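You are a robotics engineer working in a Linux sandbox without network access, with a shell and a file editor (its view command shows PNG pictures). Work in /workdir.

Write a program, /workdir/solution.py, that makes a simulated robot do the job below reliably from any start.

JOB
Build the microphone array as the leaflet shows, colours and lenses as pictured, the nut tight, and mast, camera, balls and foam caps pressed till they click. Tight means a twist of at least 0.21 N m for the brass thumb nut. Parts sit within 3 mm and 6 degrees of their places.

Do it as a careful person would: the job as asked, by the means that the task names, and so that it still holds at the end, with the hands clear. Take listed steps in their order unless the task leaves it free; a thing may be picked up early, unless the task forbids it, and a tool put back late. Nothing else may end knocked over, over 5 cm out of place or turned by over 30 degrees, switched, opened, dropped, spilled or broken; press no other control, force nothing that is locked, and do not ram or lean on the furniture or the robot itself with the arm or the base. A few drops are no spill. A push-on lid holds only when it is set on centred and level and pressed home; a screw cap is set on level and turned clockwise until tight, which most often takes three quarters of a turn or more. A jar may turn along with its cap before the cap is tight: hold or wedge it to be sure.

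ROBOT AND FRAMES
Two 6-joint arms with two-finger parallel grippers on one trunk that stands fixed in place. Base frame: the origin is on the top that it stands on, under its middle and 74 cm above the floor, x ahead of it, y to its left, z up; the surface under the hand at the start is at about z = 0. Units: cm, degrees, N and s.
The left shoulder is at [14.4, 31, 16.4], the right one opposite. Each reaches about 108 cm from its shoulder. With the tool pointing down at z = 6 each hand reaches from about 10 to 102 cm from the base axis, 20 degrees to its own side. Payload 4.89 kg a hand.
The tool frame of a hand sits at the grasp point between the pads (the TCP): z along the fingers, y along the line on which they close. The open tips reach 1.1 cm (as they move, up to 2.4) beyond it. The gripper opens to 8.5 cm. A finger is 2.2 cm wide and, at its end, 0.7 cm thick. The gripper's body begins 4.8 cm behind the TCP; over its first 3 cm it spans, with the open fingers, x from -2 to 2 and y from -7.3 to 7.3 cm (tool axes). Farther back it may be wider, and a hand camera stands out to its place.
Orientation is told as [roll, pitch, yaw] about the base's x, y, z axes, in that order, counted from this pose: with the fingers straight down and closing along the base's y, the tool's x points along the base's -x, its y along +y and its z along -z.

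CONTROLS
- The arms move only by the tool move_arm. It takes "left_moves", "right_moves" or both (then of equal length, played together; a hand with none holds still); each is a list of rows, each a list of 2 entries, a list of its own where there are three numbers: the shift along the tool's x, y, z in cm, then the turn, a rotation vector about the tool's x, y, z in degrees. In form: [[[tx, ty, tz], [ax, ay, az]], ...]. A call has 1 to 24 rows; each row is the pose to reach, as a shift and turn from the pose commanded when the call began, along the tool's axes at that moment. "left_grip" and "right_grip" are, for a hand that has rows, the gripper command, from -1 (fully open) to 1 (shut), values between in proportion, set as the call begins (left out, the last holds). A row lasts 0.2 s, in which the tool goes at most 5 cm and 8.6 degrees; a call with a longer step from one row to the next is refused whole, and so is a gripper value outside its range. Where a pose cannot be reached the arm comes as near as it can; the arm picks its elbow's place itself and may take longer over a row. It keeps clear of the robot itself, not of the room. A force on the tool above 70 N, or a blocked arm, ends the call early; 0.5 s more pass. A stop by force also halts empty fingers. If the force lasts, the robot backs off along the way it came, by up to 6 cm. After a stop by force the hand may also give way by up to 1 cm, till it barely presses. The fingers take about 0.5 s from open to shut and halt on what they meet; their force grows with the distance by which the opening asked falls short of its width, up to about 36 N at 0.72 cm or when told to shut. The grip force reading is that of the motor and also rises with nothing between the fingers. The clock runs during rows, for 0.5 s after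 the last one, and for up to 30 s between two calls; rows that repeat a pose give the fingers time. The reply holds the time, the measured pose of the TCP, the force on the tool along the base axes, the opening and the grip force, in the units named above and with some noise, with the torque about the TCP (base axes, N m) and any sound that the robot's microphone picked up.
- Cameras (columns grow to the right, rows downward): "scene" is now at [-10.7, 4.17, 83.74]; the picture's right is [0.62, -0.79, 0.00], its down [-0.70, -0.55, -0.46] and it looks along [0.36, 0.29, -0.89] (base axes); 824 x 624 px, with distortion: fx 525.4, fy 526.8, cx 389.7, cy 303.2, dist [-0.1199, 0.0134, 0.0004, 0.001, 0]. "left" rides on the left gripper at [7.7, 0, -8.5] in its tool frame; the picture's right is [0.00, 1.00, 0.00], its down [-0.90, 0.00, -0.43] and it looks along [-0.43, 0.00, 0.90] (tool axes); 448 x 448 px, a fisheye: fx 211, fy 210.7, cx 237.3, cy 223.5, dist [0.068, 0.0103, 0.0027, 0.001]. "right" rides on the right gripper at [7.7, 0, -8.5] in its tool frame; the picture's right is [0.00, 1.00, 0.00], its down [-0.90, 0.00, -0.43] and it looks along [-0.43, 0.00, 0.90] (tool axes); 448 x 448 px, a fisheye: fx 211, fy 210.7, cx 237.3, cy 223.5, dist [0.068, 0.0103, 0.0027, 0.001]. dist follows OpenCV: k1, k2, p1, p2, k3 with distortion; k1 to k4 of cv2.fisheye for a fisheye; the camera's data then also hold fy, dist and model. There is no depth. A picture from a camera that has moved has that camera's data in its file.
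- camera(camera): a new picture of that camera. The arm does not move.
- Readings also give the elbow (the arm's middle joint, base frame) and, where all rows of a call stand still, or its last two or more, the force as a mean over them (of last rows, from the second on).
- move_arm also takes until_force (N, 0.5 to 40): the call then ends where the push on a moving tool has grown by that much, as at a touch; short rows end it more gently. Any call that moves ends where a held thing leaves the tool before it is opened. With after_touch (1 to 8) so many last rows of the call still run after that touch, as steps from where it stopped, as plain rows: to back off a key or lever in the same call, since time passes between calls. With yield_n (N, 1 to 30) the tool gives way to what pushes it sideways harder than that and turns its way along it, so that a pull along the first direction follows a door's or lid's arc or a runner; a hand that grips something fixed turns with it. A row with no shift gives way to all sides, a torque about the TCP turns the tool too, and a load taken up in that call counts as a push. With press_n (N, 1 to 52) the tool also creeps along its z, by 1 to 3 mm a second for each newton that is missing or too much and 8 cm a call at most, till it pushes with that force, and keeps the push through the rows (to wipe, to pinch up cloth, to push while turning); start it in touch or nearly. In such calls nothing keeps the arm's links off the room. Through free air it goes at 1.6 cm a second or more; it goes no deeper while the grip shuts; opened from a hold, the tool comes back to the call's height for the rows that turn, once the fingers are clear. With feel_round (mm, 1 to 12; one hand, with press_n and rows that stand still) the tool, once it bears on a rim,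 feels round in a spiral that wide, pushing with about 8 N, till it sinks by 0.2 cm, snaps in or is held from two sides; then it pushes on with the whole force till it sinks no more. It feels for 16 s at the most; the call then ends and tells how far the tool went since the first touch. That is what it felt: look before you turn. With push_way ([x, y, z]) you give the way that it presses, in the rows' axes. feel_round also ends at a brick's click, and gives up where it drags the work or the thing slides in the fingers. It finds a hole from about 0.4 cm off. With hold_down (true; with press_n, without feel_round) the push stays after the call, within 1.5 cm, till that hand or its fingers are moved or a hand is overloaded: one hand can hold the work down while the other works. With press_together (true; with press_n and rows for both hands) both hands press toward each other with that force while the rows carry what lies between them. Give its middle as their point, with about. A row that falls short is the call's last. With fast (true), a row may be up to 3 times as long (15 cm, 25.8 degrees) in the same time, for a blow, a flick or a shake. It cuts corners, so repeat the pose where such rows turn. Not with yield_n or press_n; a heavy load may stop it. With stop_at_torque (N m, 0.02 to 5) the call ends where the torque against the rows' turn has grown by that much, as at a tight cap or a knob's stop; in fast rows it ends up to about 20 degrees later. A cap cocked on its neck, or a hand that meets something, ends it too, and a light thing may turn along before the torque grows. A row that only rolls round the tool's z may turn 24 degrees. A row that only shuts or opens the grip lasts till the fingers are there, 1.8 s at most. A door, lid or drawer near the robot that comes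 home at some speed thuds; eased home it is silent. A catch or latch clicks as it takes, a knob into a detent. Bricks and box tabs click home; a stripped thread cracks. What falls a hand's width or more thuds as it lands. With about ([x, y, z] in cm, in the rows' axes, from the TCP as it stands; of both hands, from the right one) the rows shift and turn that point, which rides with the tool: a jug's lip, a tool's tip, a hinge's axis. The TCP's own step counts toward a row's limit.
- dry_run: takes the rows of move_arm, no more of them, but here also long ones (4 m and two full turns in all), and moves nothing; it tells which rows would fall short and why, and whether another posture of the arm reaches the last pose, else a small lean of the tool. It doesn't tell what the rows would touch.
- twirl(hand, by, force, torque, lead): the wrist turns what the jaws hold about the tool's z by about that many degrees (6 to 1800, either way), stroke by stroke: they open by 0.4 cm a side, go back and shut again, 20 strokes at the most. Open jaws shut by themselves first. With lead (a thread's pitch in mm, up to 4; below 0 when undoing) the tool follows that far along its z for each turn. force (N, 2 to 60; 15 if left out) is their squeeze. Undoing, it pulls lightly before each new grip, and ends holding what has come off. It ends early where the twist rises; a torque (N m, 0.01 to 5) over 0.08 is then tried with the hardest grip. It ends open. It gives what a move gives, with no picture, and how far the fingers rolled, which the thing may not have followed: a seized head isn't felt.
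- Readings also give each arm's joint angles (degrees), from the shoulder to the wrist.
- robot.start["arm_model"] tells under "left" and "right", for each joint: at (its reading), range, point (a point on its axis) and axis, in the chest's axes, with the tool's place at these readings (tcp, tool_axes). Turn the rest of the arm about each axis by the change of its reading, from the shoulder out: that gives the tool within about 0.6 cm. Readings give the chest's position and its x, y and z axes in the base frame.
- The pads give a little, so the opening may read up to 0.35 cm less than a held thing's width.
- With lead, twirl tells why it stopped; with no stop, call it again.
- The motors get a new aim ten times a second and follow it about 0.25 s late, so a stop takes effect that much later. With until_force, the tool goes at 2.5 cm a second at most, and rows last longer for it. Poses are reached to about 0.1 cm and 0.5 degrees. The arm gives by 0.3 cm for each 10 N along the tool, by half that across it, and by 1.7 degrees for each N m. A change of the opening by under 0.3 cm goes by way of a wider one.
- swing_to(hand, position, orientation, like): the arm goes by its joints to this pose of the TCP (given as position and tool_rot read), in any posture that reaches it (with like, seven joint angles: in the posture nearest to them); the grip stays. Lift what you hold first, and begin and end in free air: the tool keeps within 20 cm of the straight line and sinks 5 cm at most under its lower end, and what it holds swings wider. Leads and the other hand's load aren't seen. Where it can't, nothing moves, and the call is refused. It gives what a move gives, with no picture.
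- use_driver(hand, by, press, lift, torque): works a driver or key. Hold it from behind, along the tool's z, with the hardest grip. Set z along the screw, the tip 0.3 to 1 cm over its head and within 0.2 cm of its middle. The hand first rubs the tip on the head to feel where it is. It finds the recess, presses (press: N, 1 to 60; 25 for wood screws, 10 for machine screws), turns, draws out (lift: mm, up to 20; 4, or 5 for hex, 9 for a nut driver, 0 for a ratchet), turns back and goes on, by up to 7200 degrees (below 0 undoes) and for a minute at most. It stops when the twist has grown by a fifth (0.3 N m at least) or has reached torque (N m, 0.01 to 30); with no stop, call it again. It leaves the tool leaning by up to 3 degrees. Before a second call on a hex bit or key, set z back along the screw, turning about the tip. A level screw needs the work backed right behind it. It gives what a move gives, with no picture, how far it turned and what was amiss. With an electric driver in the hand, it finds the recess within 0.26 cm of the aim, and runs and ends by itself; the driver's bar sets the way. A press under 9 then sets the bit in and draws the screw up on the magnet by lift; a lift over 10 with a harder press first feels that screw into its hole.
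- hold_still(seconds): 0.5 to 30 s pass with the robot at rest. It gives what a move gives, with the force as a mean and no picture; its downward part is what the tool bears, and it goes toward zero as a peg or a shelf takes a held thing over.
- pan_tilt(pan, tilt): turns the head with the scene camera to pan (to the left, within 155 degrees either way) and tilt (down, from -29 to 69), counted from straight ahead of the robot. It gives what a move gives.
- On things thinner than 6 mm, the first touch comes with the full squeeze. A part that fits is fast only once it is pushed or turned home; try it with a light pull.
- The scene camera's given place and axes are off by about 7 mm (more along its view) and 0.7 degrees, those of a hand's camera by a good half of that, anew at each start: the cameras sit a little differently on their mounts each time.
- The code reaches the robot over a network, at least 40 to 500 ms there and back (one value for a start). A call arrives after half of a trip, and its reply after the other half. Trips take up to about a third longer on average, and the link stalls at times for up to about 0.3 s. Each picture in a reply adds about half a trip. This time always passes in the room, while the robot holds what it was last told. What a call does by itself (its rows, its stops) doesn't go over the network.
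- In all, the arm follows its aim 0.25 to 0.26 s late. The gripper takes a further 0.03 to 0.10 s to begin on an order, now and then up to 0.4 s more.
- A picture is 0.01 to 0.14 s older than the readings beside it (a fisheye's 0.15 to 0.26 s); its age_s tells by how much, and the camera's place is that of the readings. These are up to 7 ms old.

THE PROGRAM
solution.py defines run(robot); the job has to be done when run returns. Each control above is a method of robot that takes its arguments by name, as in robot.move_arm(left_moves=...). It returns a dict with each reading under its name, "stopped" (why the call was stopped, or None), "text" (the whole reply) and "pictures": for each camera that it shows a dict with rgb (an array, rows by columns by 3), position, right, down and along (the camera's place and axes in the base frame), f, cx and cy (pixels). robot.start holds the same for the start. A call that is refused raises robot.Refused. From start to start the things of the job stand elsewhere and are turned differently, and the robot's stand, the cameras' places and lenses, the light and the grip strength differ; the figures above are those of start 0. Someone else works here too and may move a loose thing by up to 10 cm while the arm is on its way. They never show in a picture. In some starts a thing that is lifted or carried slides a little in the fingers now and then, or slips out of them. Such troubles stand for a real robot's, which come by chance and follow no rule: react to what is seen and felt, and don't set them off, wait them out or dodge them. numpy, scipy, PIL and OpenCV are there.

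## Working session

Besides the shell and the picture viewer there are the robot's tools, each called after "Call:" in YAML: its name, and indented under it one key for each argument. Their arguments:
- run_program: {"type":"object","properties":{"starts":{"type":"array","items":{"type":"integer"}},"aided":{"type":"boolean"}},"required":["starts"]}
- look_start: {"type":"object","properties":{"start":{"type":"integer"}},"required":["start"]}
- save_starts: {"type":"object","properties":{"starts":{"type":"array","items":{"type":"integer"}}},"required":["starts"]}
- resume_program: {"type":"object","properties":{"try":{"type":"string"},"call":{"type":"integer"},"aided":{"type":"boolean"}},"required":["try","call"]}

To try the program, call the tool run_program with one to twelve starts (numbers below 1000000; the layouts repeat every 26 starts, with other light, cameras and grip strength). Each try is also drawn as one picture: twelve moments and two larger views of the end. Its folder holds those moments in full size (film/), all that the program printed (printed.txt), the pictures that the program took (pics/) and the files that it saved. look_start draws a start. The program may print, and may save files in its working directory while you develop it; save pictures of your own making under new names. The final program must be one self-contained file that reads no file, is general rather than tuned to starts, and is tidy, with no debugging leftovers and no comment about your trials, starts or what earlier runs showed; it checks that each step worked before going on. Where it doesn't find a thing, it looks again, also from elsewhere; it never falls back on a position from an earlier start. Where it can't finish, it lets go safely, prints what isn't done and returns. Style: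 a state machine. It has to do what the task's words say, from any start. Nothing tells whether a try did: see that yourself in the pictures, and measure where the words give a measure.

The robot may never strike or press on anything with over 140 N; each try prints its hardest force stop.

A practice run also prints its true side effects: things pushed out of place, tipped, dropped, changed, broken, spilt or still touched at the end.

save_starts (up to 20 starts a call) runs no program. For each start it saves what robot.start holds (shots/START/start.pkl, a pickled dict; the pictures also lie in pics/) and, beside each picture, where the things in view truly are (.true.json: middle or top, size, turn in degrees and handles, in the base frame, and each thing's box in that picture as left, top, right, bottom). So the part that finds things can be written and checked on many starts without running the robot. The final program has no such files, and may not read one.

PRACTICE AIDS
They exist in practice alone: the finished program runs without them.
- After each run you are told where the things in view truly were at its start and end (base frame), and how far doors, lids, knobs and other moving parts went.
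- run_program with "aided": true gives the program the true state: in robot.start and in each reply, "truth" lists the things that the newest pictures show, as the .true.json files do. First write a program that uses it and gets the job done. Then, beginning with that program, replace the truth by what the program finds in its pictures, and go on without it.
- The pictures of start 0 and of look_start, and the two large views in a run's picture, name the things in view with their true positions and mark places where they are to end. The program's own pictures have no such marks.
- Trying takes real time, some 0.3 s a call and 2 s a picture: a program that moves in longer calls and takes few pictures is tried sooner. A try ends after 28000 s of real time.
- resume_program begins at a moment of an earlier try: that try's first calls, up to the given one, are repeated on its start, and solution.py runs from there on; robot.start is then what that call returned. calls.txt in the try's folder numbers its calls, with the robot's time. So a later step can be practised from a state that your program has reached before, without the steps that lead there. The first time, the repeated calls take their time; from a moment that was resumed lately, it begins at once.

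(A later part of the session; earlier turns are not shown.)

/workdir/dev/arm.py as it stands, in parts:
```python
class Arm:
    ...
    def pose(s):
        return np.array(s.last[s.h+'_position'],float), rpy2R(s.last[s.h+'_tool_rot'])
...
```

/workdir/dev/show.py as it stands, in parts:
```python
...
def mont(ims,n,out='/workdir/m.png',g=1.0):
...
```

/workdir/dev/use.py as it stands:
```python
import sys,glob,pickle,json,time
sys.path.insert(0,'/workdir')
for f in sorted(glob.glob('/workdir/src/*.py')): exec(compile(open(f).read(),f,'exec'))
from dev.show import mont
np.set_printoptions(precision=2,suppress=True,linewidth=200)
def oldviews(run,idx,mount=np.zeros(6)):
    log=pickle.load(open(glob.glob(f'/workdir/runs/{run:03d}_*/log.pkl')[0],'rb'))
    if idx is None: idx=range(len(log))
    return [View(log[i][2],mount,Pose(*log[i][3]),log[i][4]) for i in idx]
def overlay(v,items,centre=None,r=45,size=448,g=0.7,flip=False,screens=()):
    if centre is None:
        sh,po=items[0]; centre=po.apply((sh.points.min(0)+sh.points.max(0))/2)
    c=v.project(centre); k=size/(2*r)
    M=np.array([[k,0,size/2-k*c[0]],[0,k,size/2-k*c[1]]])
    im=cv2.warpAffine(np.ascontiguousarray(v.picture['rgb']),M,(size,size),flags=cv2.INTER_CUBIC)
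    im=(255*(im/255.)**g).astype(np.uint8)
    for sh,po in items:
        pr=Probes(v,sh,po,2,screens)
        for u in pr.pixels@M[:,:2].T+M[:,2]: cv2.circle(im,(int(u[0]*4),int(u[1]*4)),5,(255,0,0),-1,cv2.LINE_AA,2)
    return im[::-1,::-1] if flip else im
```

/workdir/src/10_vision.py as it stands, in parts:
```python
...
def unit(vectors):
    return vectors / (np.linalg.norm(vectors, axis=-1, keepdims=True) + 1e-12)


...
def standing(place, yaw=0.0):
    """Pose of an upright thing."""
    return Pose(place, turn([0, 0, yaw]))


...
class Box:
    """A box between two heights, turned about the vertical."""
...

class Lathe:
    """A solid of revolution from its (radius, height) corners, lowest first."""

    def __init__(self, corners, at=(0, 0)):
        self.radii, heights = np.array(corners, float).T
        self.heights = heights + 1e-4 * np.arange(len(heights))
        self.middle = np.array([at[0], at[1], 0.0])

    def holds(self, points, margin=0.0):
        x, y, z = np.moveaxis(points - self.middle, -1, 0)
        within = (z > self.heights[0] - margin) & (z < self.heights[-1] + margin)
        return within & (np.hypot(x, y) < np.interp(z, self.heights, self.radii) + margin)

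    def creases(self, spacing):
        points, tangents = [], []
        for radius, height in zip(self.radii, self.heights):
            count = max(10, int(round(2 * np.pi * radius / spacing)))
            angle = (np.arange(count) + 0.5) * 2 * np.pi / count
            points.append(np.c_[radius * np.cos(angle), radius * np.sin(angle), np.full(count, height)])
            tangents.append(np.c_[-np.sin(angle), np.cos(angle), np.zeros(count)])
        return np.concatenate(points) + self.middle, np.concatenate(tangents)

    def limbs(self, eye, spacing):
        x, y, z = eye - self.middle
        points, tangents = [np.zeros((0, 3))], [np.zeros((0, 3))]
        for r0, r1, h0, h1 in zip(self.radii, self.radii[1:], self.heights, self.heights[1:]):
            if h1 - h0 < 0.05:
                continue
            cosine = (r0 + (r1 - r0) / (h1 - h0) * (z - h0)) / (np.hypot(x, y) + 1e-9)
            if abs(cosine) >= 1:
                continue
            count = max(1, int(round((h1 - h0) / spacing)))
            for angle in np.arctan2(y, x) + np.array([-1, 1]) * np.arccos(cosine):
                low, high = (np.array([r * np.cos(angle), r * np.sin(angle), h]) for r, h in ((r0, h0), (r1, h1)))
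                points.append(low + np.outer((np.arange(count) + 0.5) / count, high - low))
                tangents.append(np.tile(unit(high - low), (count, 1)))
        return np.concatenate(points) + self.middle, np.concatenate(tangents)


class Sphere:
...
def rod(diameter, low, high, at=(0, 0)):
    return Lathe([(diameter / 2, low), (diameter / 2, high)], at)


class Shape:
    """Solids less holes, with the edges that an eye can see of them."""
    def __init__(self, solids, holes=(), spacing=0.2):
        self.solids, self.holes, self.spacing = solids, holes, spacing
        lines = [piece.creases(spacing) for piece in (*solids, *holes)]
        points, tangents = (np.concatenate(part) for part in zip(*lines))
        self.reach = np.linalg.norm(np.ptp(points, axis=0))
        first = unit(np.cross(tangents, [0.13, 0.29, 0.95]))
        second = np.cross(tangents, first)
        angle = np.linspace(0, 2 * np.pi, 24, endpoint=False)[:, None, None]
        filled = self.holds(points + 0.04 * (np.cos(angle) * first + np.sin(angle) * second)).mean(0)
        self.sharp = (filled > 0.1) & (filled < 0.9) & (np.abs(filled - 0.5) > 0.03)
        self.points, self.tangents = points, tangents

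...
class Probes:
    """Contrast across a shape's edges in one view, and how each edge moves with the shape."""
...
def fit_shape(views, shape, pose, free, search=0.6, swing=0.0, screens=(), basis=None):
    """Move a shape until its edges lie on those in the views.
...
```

View /workdir/m.png

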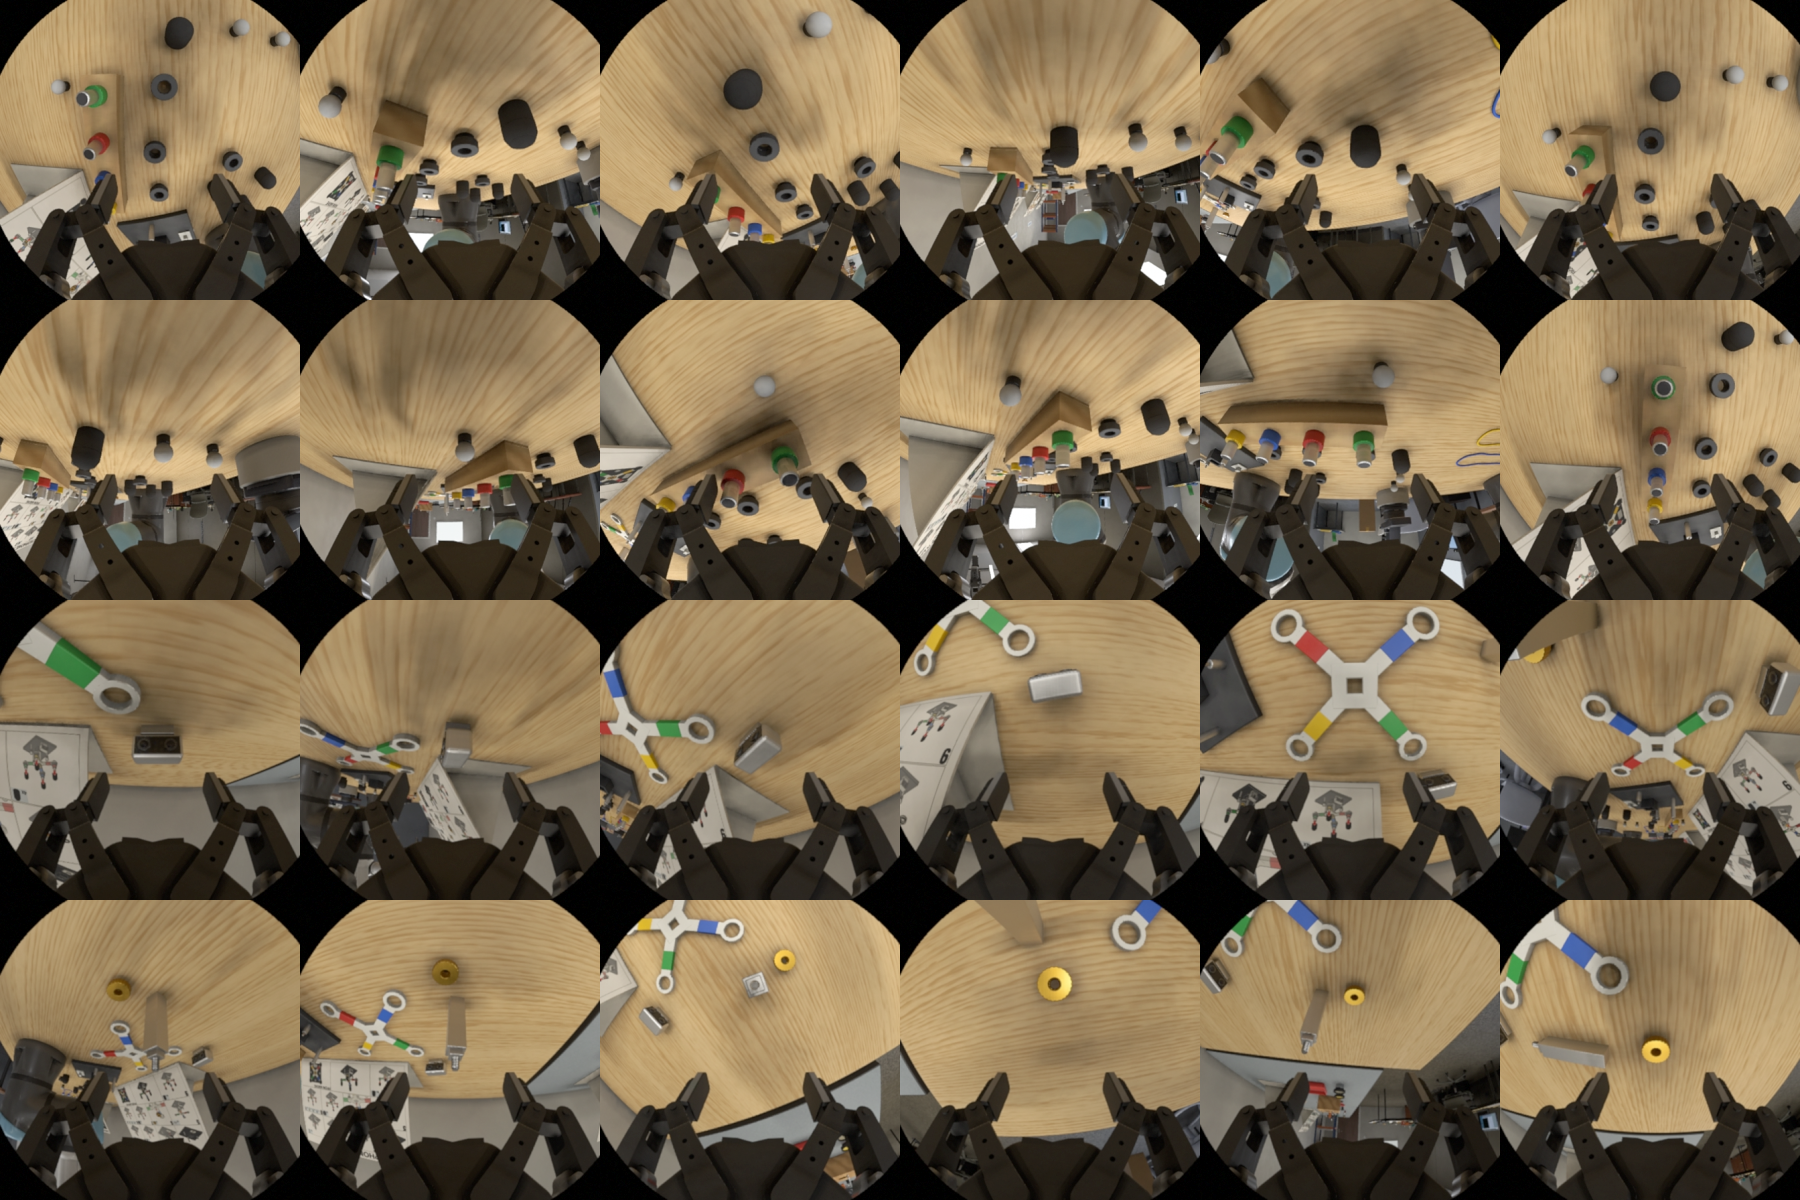

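```bash
cd /workdir; cat > dev/t3.py <<'E'
from dev.use import *
ml,mr=np.load('dev/m0.npy')
R9=oldviews(9,range(12),mr); L9=oldviews(9,range(12,24),ml); B=oldviews(8,range(13,25),mr)
def mount(rn=1.1,hn=0.8,rh=0.72,rc=0.95,rf=1.5,h=1.8): return Shape([Lathe([(rc,0),(rn,0.2),(rn,hn),(rf,hn),(rf,h)])],[rod(2*rh,0,h)])
def cap(r=1.45,h1=2.9,r2=1.15,h2=3.4,r3=0.6,h=3.7): return Shape([Lathe([(r,0),(r,h1),(r2,h2),(r3,h)])])
def ball(rs=0.65,r=0.9,z=1.7): return Shape([rod(2*rs,0,1.1),Sphere(r,z)])
def mic(r=0.7,lo=3.0,hi=4.3,rc=1.1,rt=0.6,h=6.2): return Shape([Lathe([(rc,lo),(rc,hi),(r,hi),(r,h-0.2),(rt,h)])])
def cam(fl=3.2,fw=2.0,fh=0.6,lo=0.8,l=4.8,w=2.2,h=3.4,o=0.0): return Shape([Box(fl,fw,0,fh,(0,o)),Box(l,w,lo,h)])
def mast(h1=8.4,t=1.3,h2=9.1,d=0.6,h=10.6,w=2.0): return Shape([Box(w,w,0,h1),Box(t,t,h1,h2),rod(d,h2,h)])
def nut(rn=1.0,hn=0.5,rh=0.45,r=1.5,h=1.5): return Shape([Lathe([(rn,0),(rn,hn),(r,hn),(r,h)])],[rod(2*rh,0,h)])
def cross(a=6.72,do=3.2,di=2.25,w=1.6,hub=3.8,hole=1.35):
    C=[(x*a,y*a) for x in(-1,1) for y in (-1,1)]
    return Shape([Box(hub,hub,0,.8),Box(2*a*1.414-2.6,w,0,.8,yaw=45),Box(2*a*1.414-2.6,w,0,.8,yaw=-45)]+[rod(do,0,.8,c) for c in C],[Box(hole,hole,0,.8)]+[rod(di,0,.8,c) for c in C],0.3)
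def base(t=1.0,s=3.24,sh=3.0,si=2.1,pa=6.0,h1=2.9,h2=4.5,h3=6.1,tip=0.6,sy=5.5,sl=4.0,sw=2.2,st=1.3,kl=1.6,kw=0.9,kh=1.8):
    P=[((-pa,0),h1),((pa,0),h2),((0,pa),h3)]
    return Shape([Box(15,15,0,t),Box(s,s,t,sh),Box(sl,sw,t,st,(0,-sy)),Box(kl,kw,st,kh,(0,-sy))]+[rod(1.0,t,h,c) for c,h in P]+[rod(0.4,h,h+tip,c) for c,h in P],[Box(si,si,t,sh)],0.3)
J={'mount':(mount,[R9[i] for i in (0,1,2,4)],standing([24.4,9.4,0]),SLIDE,35),
'cap':(cap,[R9[i] for i in (3,4,1,5)],standing([22.9,3.4,0]),SLIDE,50),
'ball':(ball,[R9[i] for i in (7,8,9,1)],standing([37.4,8.4,0]),SLIDE,35),
'mic':(mic,[R9[i] for i in (9,10,11,8)],standing([31.3,9.9,0.6]),SLIDE,45),
'cam':(cam,L9[:4],standing([38.3,70.4,0],-81),SLIDE_TURN,55),
'mast':(mast,[L9[i] for i in (6,7,8,10)],standing([21.1,75.5,0],-101),SLIDE_TURN,70),
'nut':(nut,[L9[i] for i in (6,9,10,11)],standing([16,74.3,0]),SLIDE,35),
'cross':(cross,[L9[i] for i in (4,5)],standing([26.6,60.1,0]),SLIDE_TURN,150),
'base':(base,[B[i] for i in (0,1,2,4,6,10,11)],standing([50,-14,0],-90),SLIDE_TURN,120)}
import inspect
def score(vs,sh,po):
    c=np.concatenate([Probes(v,sh,po,1).contrast[:,2] for v in vs]); return np.tanh(c/1.5).mean()
if __name__=='__main__':
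  ims=[]
  for k in sys.argv[1:]:
    f,vs,po,free,r=J[k]
    P={n:p.default for n,p in inspect.signature(f).parameters.items()}
    t=time.time(); ft=fit_shape(vs,f(**P),po,free,0.4,3); po=ft.pose; print(k,po.p,po.yaw,ft.support,ft.count,time.time()-t)
    for step in (0.08,0.04,0.02):
        for n in P:
            c=[P[n]+step*i for i in range(-3,4)]; P[n]=round(c[int(np.argmax([score(vs,f(**{**P,n:x}),po) for x in c]))],3)
        ft=fit_shape(vs,f(**P),po,free,0); po=ft.pose
    print('   ',P,po.p,po.yaw,ft.support)
    ims+=[overlay(v,[(f(**P),po)],r=r,size=380,flip=True) for v in (vs+vs)[:4]]
  mont(ims,4)
E
python3 -m dev.t3 mount cap ball mic
```

```text
mount [24.29  9.28  0.  ] -0.0 0.8838709677419355 465 0.0333409309387207
    {'rn': 1.12, 'hn': 0.9, 'rh': 0.74, 'rc': 0.99, 'rf': 1.5, 'h': 1.8} [24.29  9.28  0.  ] -0.0 0.9478079331941545
cap [22.68  3.36  0.  ] -0.0 0.40384615384615385 520 0.021102428436279297
    {'r': 1.45, 'h1': 2.66, 'r2': 0.91, 'h2': 3.32, 'r3': 0.6, 'h': 3.7} [22.68  3.36  0.  ] -0.0 0.5
ball [37.36  8.32  0.  ] -0.0 0.7202072538860104 193 0.017605066299438477
    {'rs': 0.65, 'r': 0.94, 'z': 1.78} [37.36  8.31  0.  ] -0.0 0.93
mic [31.36  9.84  0.6 ] -0.0 0.7037861915367484 449 0.020224571228027344
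    {'r': 0.68, 'lo': 2.9, 'hi': 4.2, 'rc': 1.08, 'rt': 0.68, 'h': 6.18} [31.32  9.84  0.6 ] -0.0 0.8860103626943006
```

View /workdir/m.png

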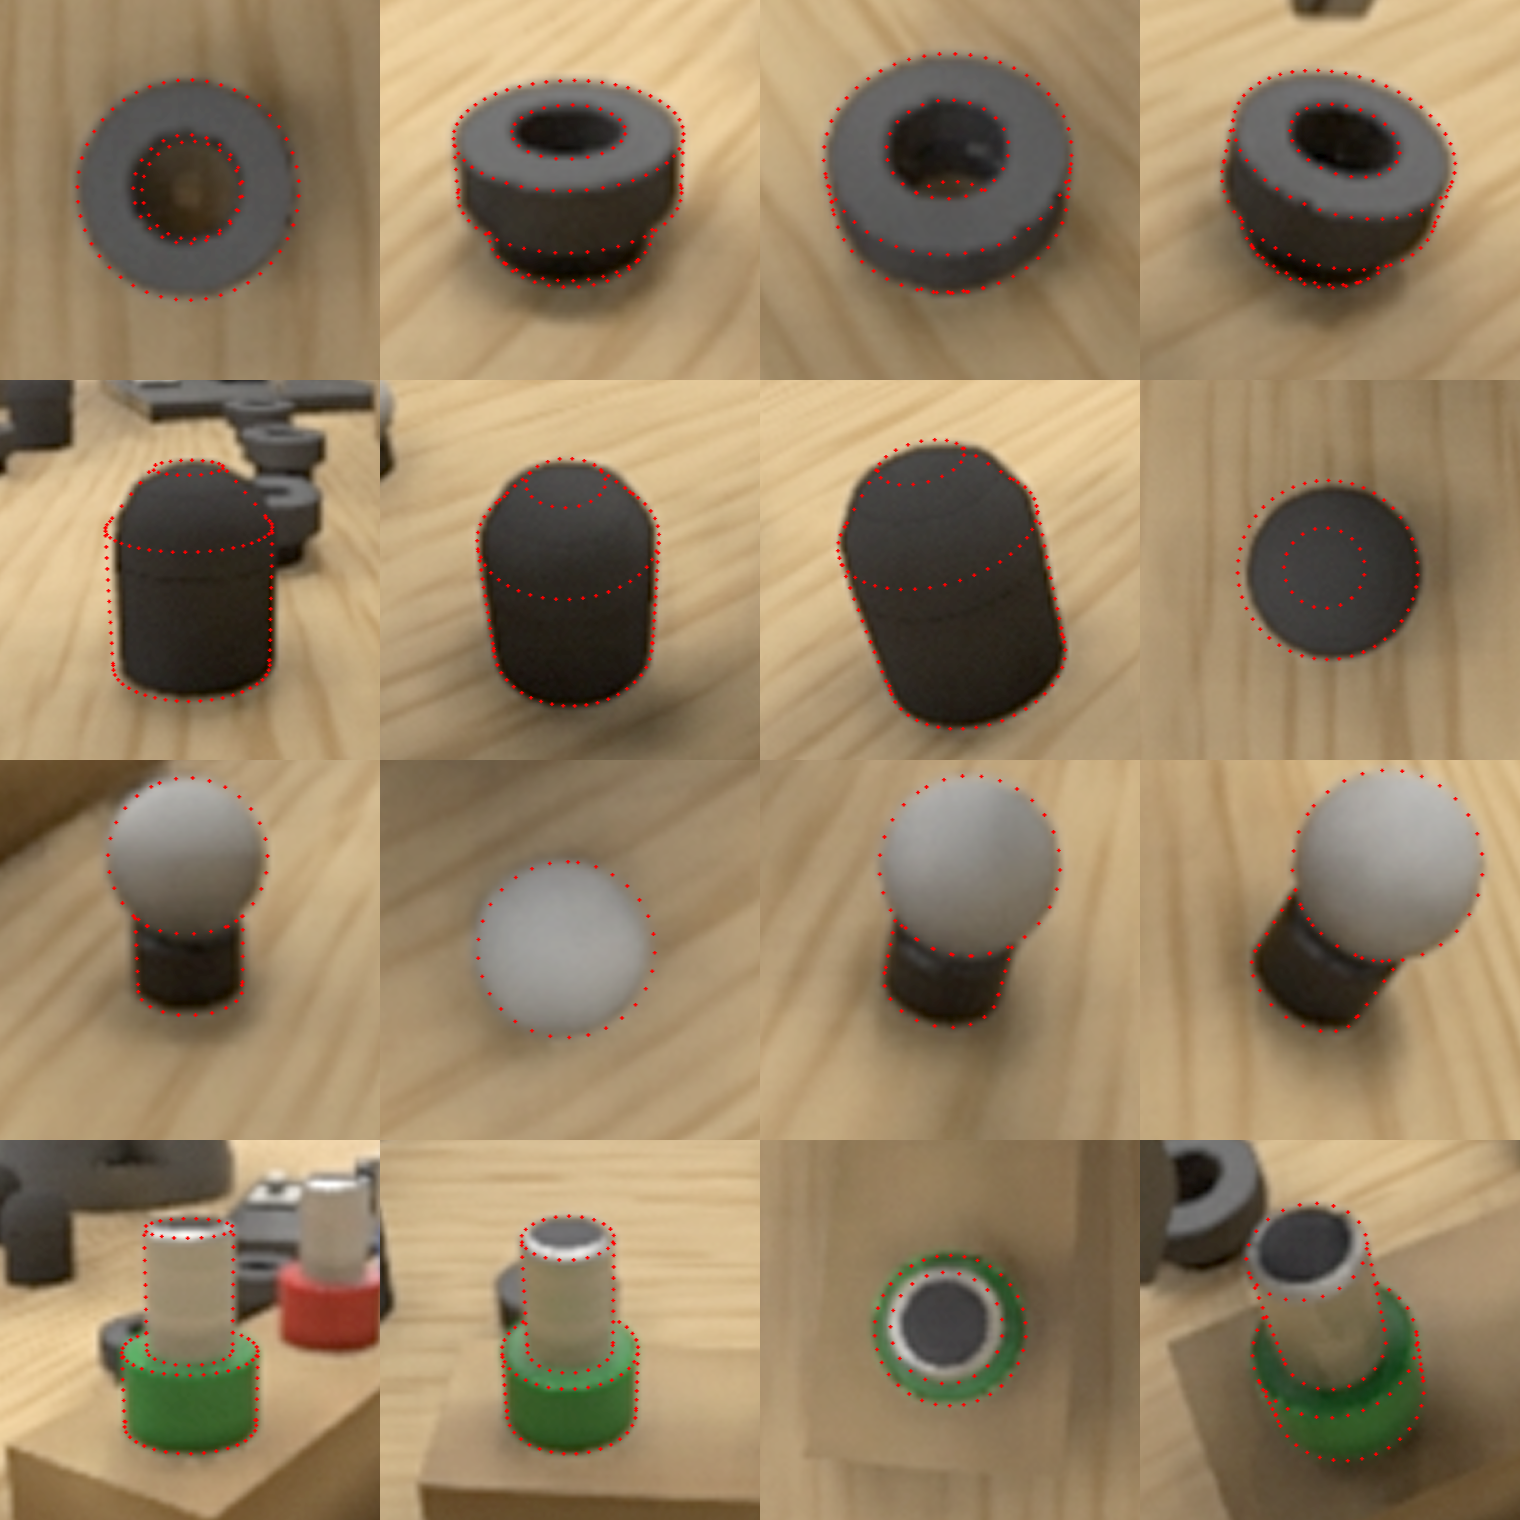

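```bash
cd /workdir; sed -i 's/def cap(r=1.45,h1=2.9,r2=1.15,h2=3.4,r3=0.6,h=3.7)/def cap(r=1.35,h1=2.7,r2=1.0,h2=3.35,r3=0.5,h=3.7)/' dev/t3.py; python3 -m dev.t3 cap; python3 -m dev.t3 cam mast nut cross base
```

```text
cap [22.77  3.38  0.  ] -0.0 0.4004282655246253 467 0.025600194931030273
    {'r': 1.41, 'h1': 2.7, 'r2': 0.86, 'h2': 3.35, 'r3': 0.5, 'h': 3.78} [22.78  3.31  0.  ] -0.0 0.5910290237467019
cam [38.43 70.15  0.  ] -77.48447500983613 0.4662045060658579 577 0.06814122200012207
    {'fl': 3.3, 'fw': 2.0, 'fh': 0.84, 'lo': 1.04, 'l': 4.82, 'w': 2.2, 'h': 3.08, 'o': -0.08} [38.42 70.14  0.  ] -77.49546077809568 0.5553691275167785
mast [21.19 75.44  0.  ] -99.09102782441785 0.6898203592814371 835 0.07656478881835938
    {'h1': 8.46, 't': 1.46, 'h2': 9.14, 'd': 0.74, 'h': 10.54, 'w': 1.94} [21.14 75.48  0.  ] -100.43639953507115 0.7543859649122807
nut [16.02 74.35  0.  ] -0.0 0.7388888888888889 360 0.02138042449951172
    {'rn': 0.6, 'hn': 0.62, 'rh': 0.57, 'r': 1.46, 'h': 1.48} [16.04 74.31  0.  ] -0.0 0.8271604938271605
cross [26.65 60.13  0.  ] 0.05274149059589474 0.45650301464254955 1161 0.13511180877685547
    {'a': 6.58, 'do': 3.34, 'di': 2.25, 'w': 1.8, 'hub': 4.22, 'hole': 1.51} [26.68 60.06  0.  ] -0.11078868494758702 0.8625886524822695
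base [ 49.94 -14.06   0.  ] -90.24324128821988 0.6974206349206349 4032 0.3716716766357422
    {'t': 1.08, 's': 3.14, 'sh': 3.38, 'si': 2.22, 'pa': 6.0, 'h1': 3.2, 'h2': 4.62, 'h3': 5.98, 'tip': 0.6, 'sy': 5.56, 'sl': 4.06, 'sw': 2.26, 'st': 1.64, 'kl': 1.54, 'kw': 0.98, 'kh': 1.86} [ 49.94 -14.06   0.  ] -90.29203222519457 0.7804637395165269
```

View /workdir/m.png

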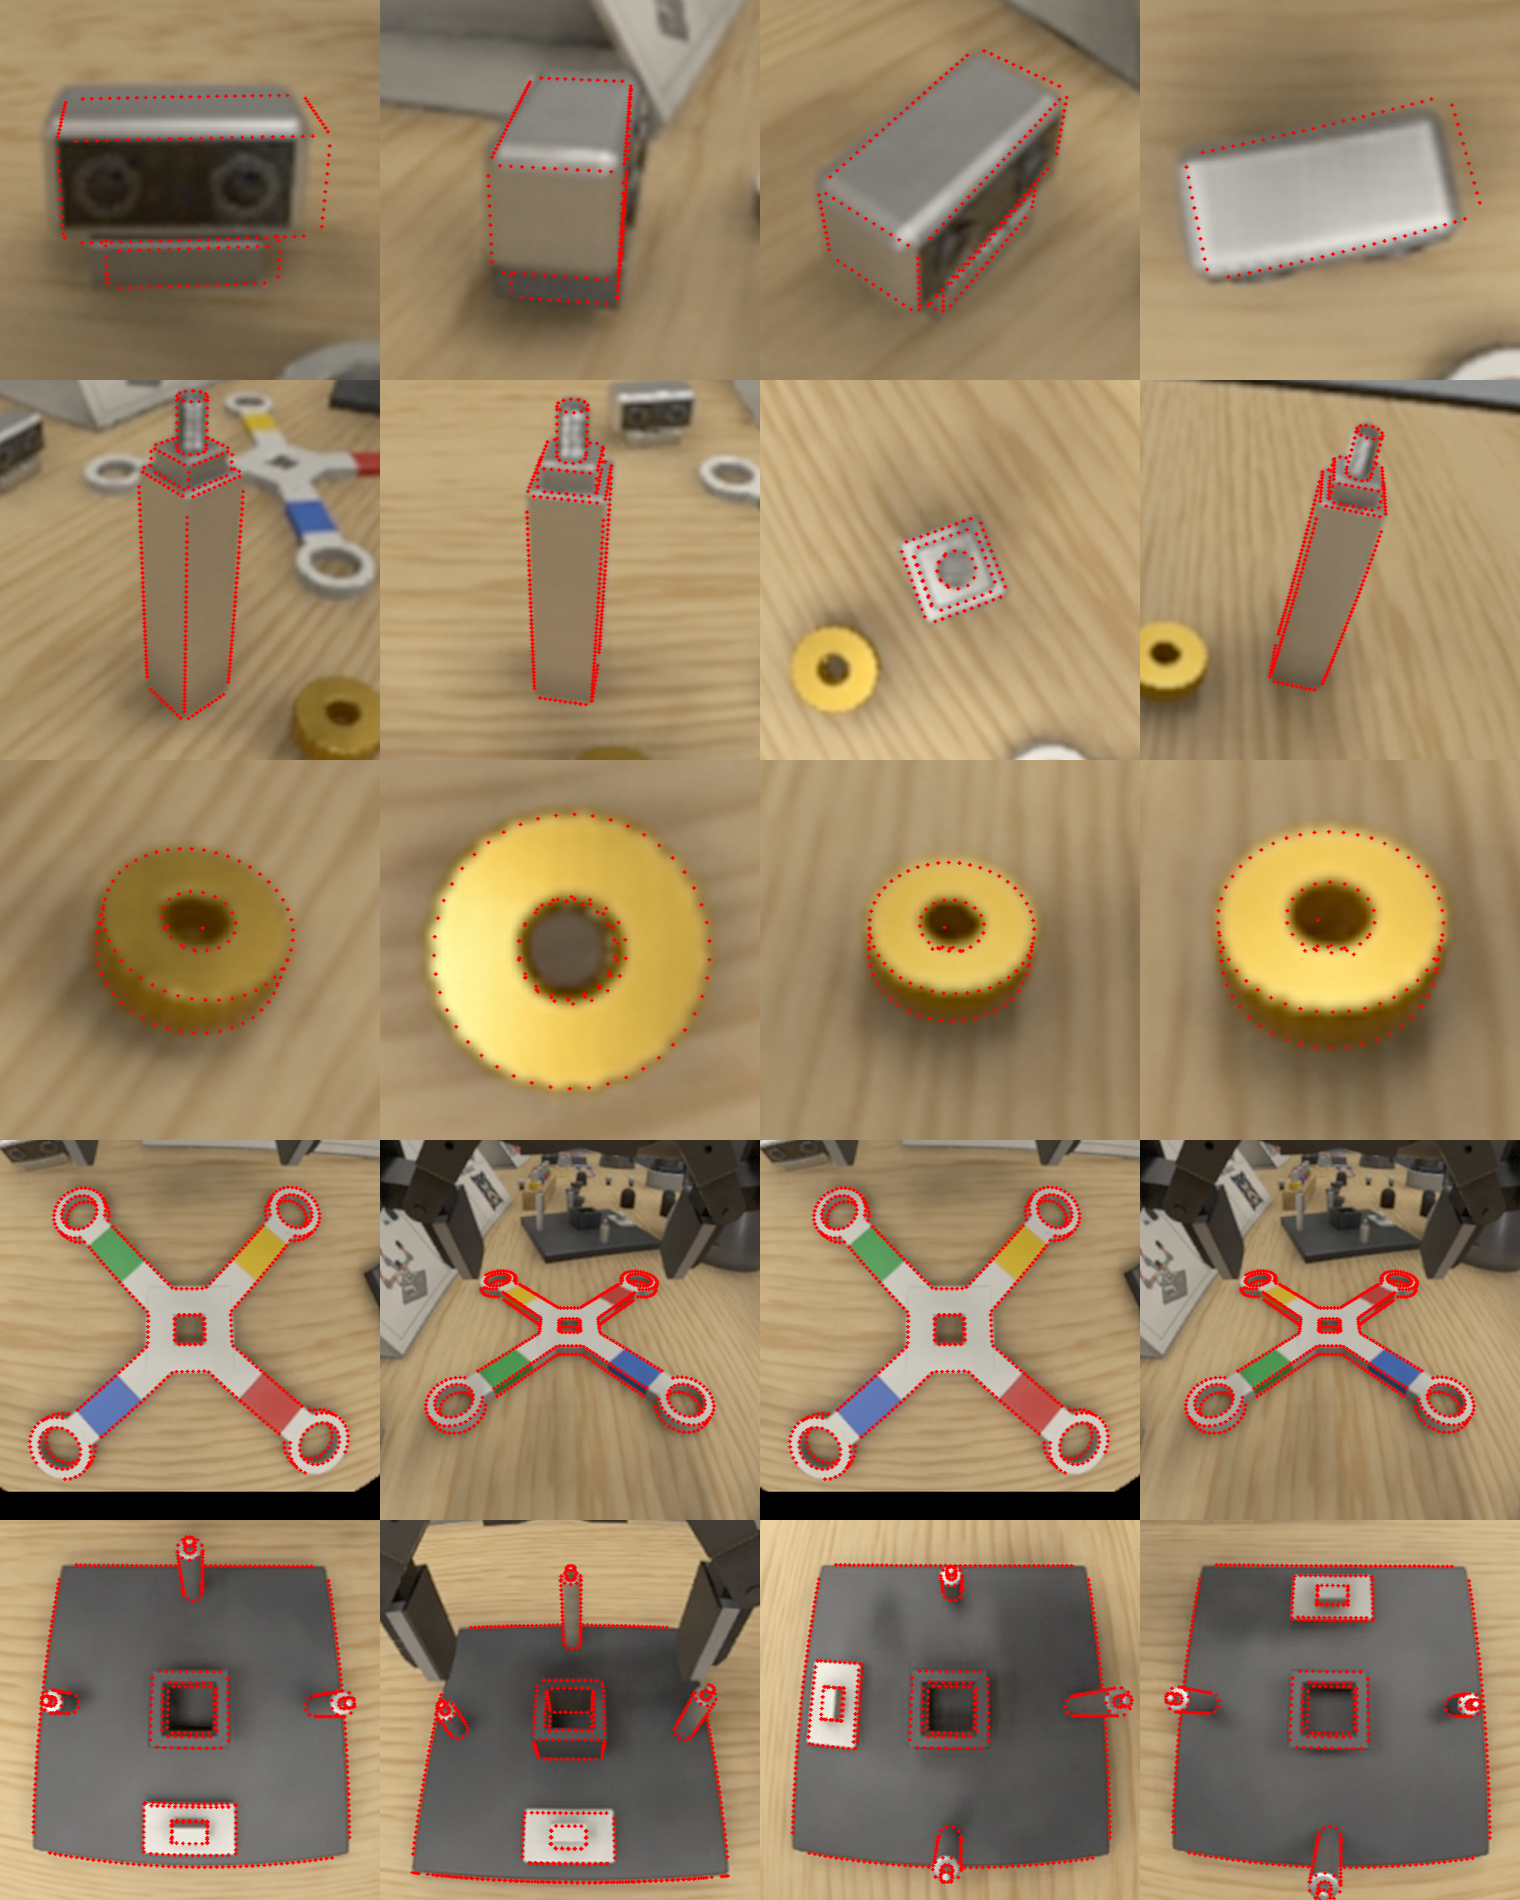

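```bash
cd /workdir; python3 - <<'E'
s=open('src/10_vision.py').read()
s=s.replace('''class Lathe:
''','''class RoundedBox(Box):
    """An unturned box whose edges are rounded, so that only its outline shows."""

    def __init__(self, length, width, low, high, rounding):
        super().__init__(length, width, low, high)
        self.rounding, self.core = rounding, self.half - rounding

    def holds(self, points, margin=0.0):
        beyond = np.maximum(np.abs(points - self.pose.p) - self.core, 0)
        return np.linalg.norm(beyond, axis=-1) < self.rounding + margin

    def creases(self, spacing):
        return np.zeros((0, 3)), np.zeros((0, 3))

    def limbs(self, eye, spacing):
        points, tangents = super().creases(spacing)
        spine = np.clip(points - self.pose.p, -self.core, self.core)
        outward = np.sign(spine) * (1 - np.abs(tangents))
        normals = unit(np.cross(tangents, eye - points))
        normals *= np.sign((normals * outward).sum(1, keepdims=True))
        grazed = (normals * outward > -0.05).all(1)
        return (self.pose.p + spine + self.rounding * normals)[grazed], tangents[grazed]


class Lathe:
''')
s=s.replace('''    """A solid of revolution from its (radius, height) corners, lowest first."""

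    def __init__(self, corners, at=(0, 0)):
''','''    """A solid of revolution from its (radius, height) corners, lowest first."""

    def __init__(self, corners, at=(0, 0), smooth=False):
        self.smooth = smooth
''')
s=s.replace('''        for radius, height in zip(self.radii, self.heights):
            count''','''        for radius, height in list(zip(self.radii, self.heights))[: 1 if self.smooth else None]:
            count''')
s=s.replace('''        self.reach = np.linalg.norm(np.ptp(points, axis=0))
''','''        outlines = [solid.limbs(eye, spacing)[0] for solid in solids for eye in 50 * np.eye(3)]
        self.hull = np.concatenate([points, *outlines])
        self.reach = np.linalg.norm(np.ptp(self.hull, axis=0))
''')
# smooth domes: limb by circles
s=s.replace('''        points, tangents = [np.zeros((0, 3))], [np.zeros((0, 3))]
        for r0, r1''','''        points, tangents = [np.zeros((0, 3))], [np.zeros((0, 3))]
        for r0, r1''')
open('src/10_vision.py','w').write(s)
s=open('src/10_vision.py').read()
s=s.replace('''    def __init__(self, corners, at=(0, 0), smooth=False):
        self.smooth = smooth
''','''    def __init__(self, corners, at=(0, 0)):
''').replace("list(zip(self.radii, self.heights))[: 1 if self.smooth else None]","zip(self.radii, self.heights)")
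open('src/10_vision.py','w').write(s)
s=open('dev/use.py').read().replace('sh.points.min(0)+sh.points.max(0)','sh.hull.min(0)+sh.hull.max(0)'); open('dev/use.py','w').write(s)
s=open('dev/t3.py').read()
import re
s=re.sub(r'def cam\(.*',"def cam(fl=3.4,fw=2.2,fh=0.7,lo=0.8,l=4.7,w=2.2,h=3.4,pl=4.2,p0=1.1,p1=3.1,py=1.12): return Shape([Box(fl,fw,0,fh),RoundedBox(l,w,lo,h,0.25),Box(pl,0.2,p0,p1,(0,-py+0.05))])",s)
s=re.sub(r'def cap\(.*',"def cap(r=1.39,h1=2.35,R=1.39,z=2.35): return Shape([rod(2*r,0,h1),Sphere(R,z)])",s)
s=s.replace("t=1.0,s=3.24,sh=3.0,si=2.1,pa=6.0,h1=2.9,h2=4.5,h3=6.1,tip=0.6,sy=5.5,sl=4.0,sw=2.2,st=1.3,kl=1.6,kw=0.9,kh=1.8","t=1.1,s=3.2,sh=3.4,si=2.2,pa=6.0,h1=3.2,h2=4.6,h3=6.0,tip=0.6,sy=5.55,sl=4.0,sw=2.2,st=1.6,kl=1.6,kw=0.9,kh=2.2")
s=s.replace("[B[i] for i in (0,1,2,4,6,10,11)]","[B[i] for i in (10,11,1,3,0,2,4,6)]").replace("SLIDE_TURN,120","SLIDE_TURN,90").replace('size=380','size=480')
open('dev/t3.py','w').write(s)
E
python3 -m dev.t3 cam cap base
```

```text
cam [38.36 70.4   0.  ] -79.7904598613444 0.6962616822429907 642 0.08652687072753906
    {'fl': 3.08, 'fw': 1.96, 'fh': 0.7, 'lo': 0.92, 'l': 4.38, 'w': 2.22, 'h': 3.4, 'pl': 4.12, 'p0': 1.1, 'p1': 3.1, 'py': 1.08} [38.35 70.44  0.  ] -79.89316553556232 0.7244582043343654
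cap [22.76  3.35  0.  ] -0.0 0.7777777777777778 270 0.0199282169342041
    {'r': 1.41, 'h1': 2.31, 'R': 1.45, 'z': 2.33} [22.78  3.31  0.  ] -0.0 0.917910447761194
base [ 49.93 -14.06   0.  ] -90.28685986733929 0.7811616271481401 4597 0.4430985450744629
    {'t': 1.1, 's': 3.12, 'sh': 3.34, 'si': 2.22, 'pa': 6.0, 'h1': 3.2, 'h2': 4.62, 'h3': 6.0, 'tip': 0.6, 'sy': 5.55, 'sl': 4.06, 'sw': 2.26, 'st': 1.66, 'kl': 1.52, 'kw': 0.86, 'kh': 2.6} [ 49.94 -14.06   0.  ] -90.29080053675926 0.7946544980443285
```

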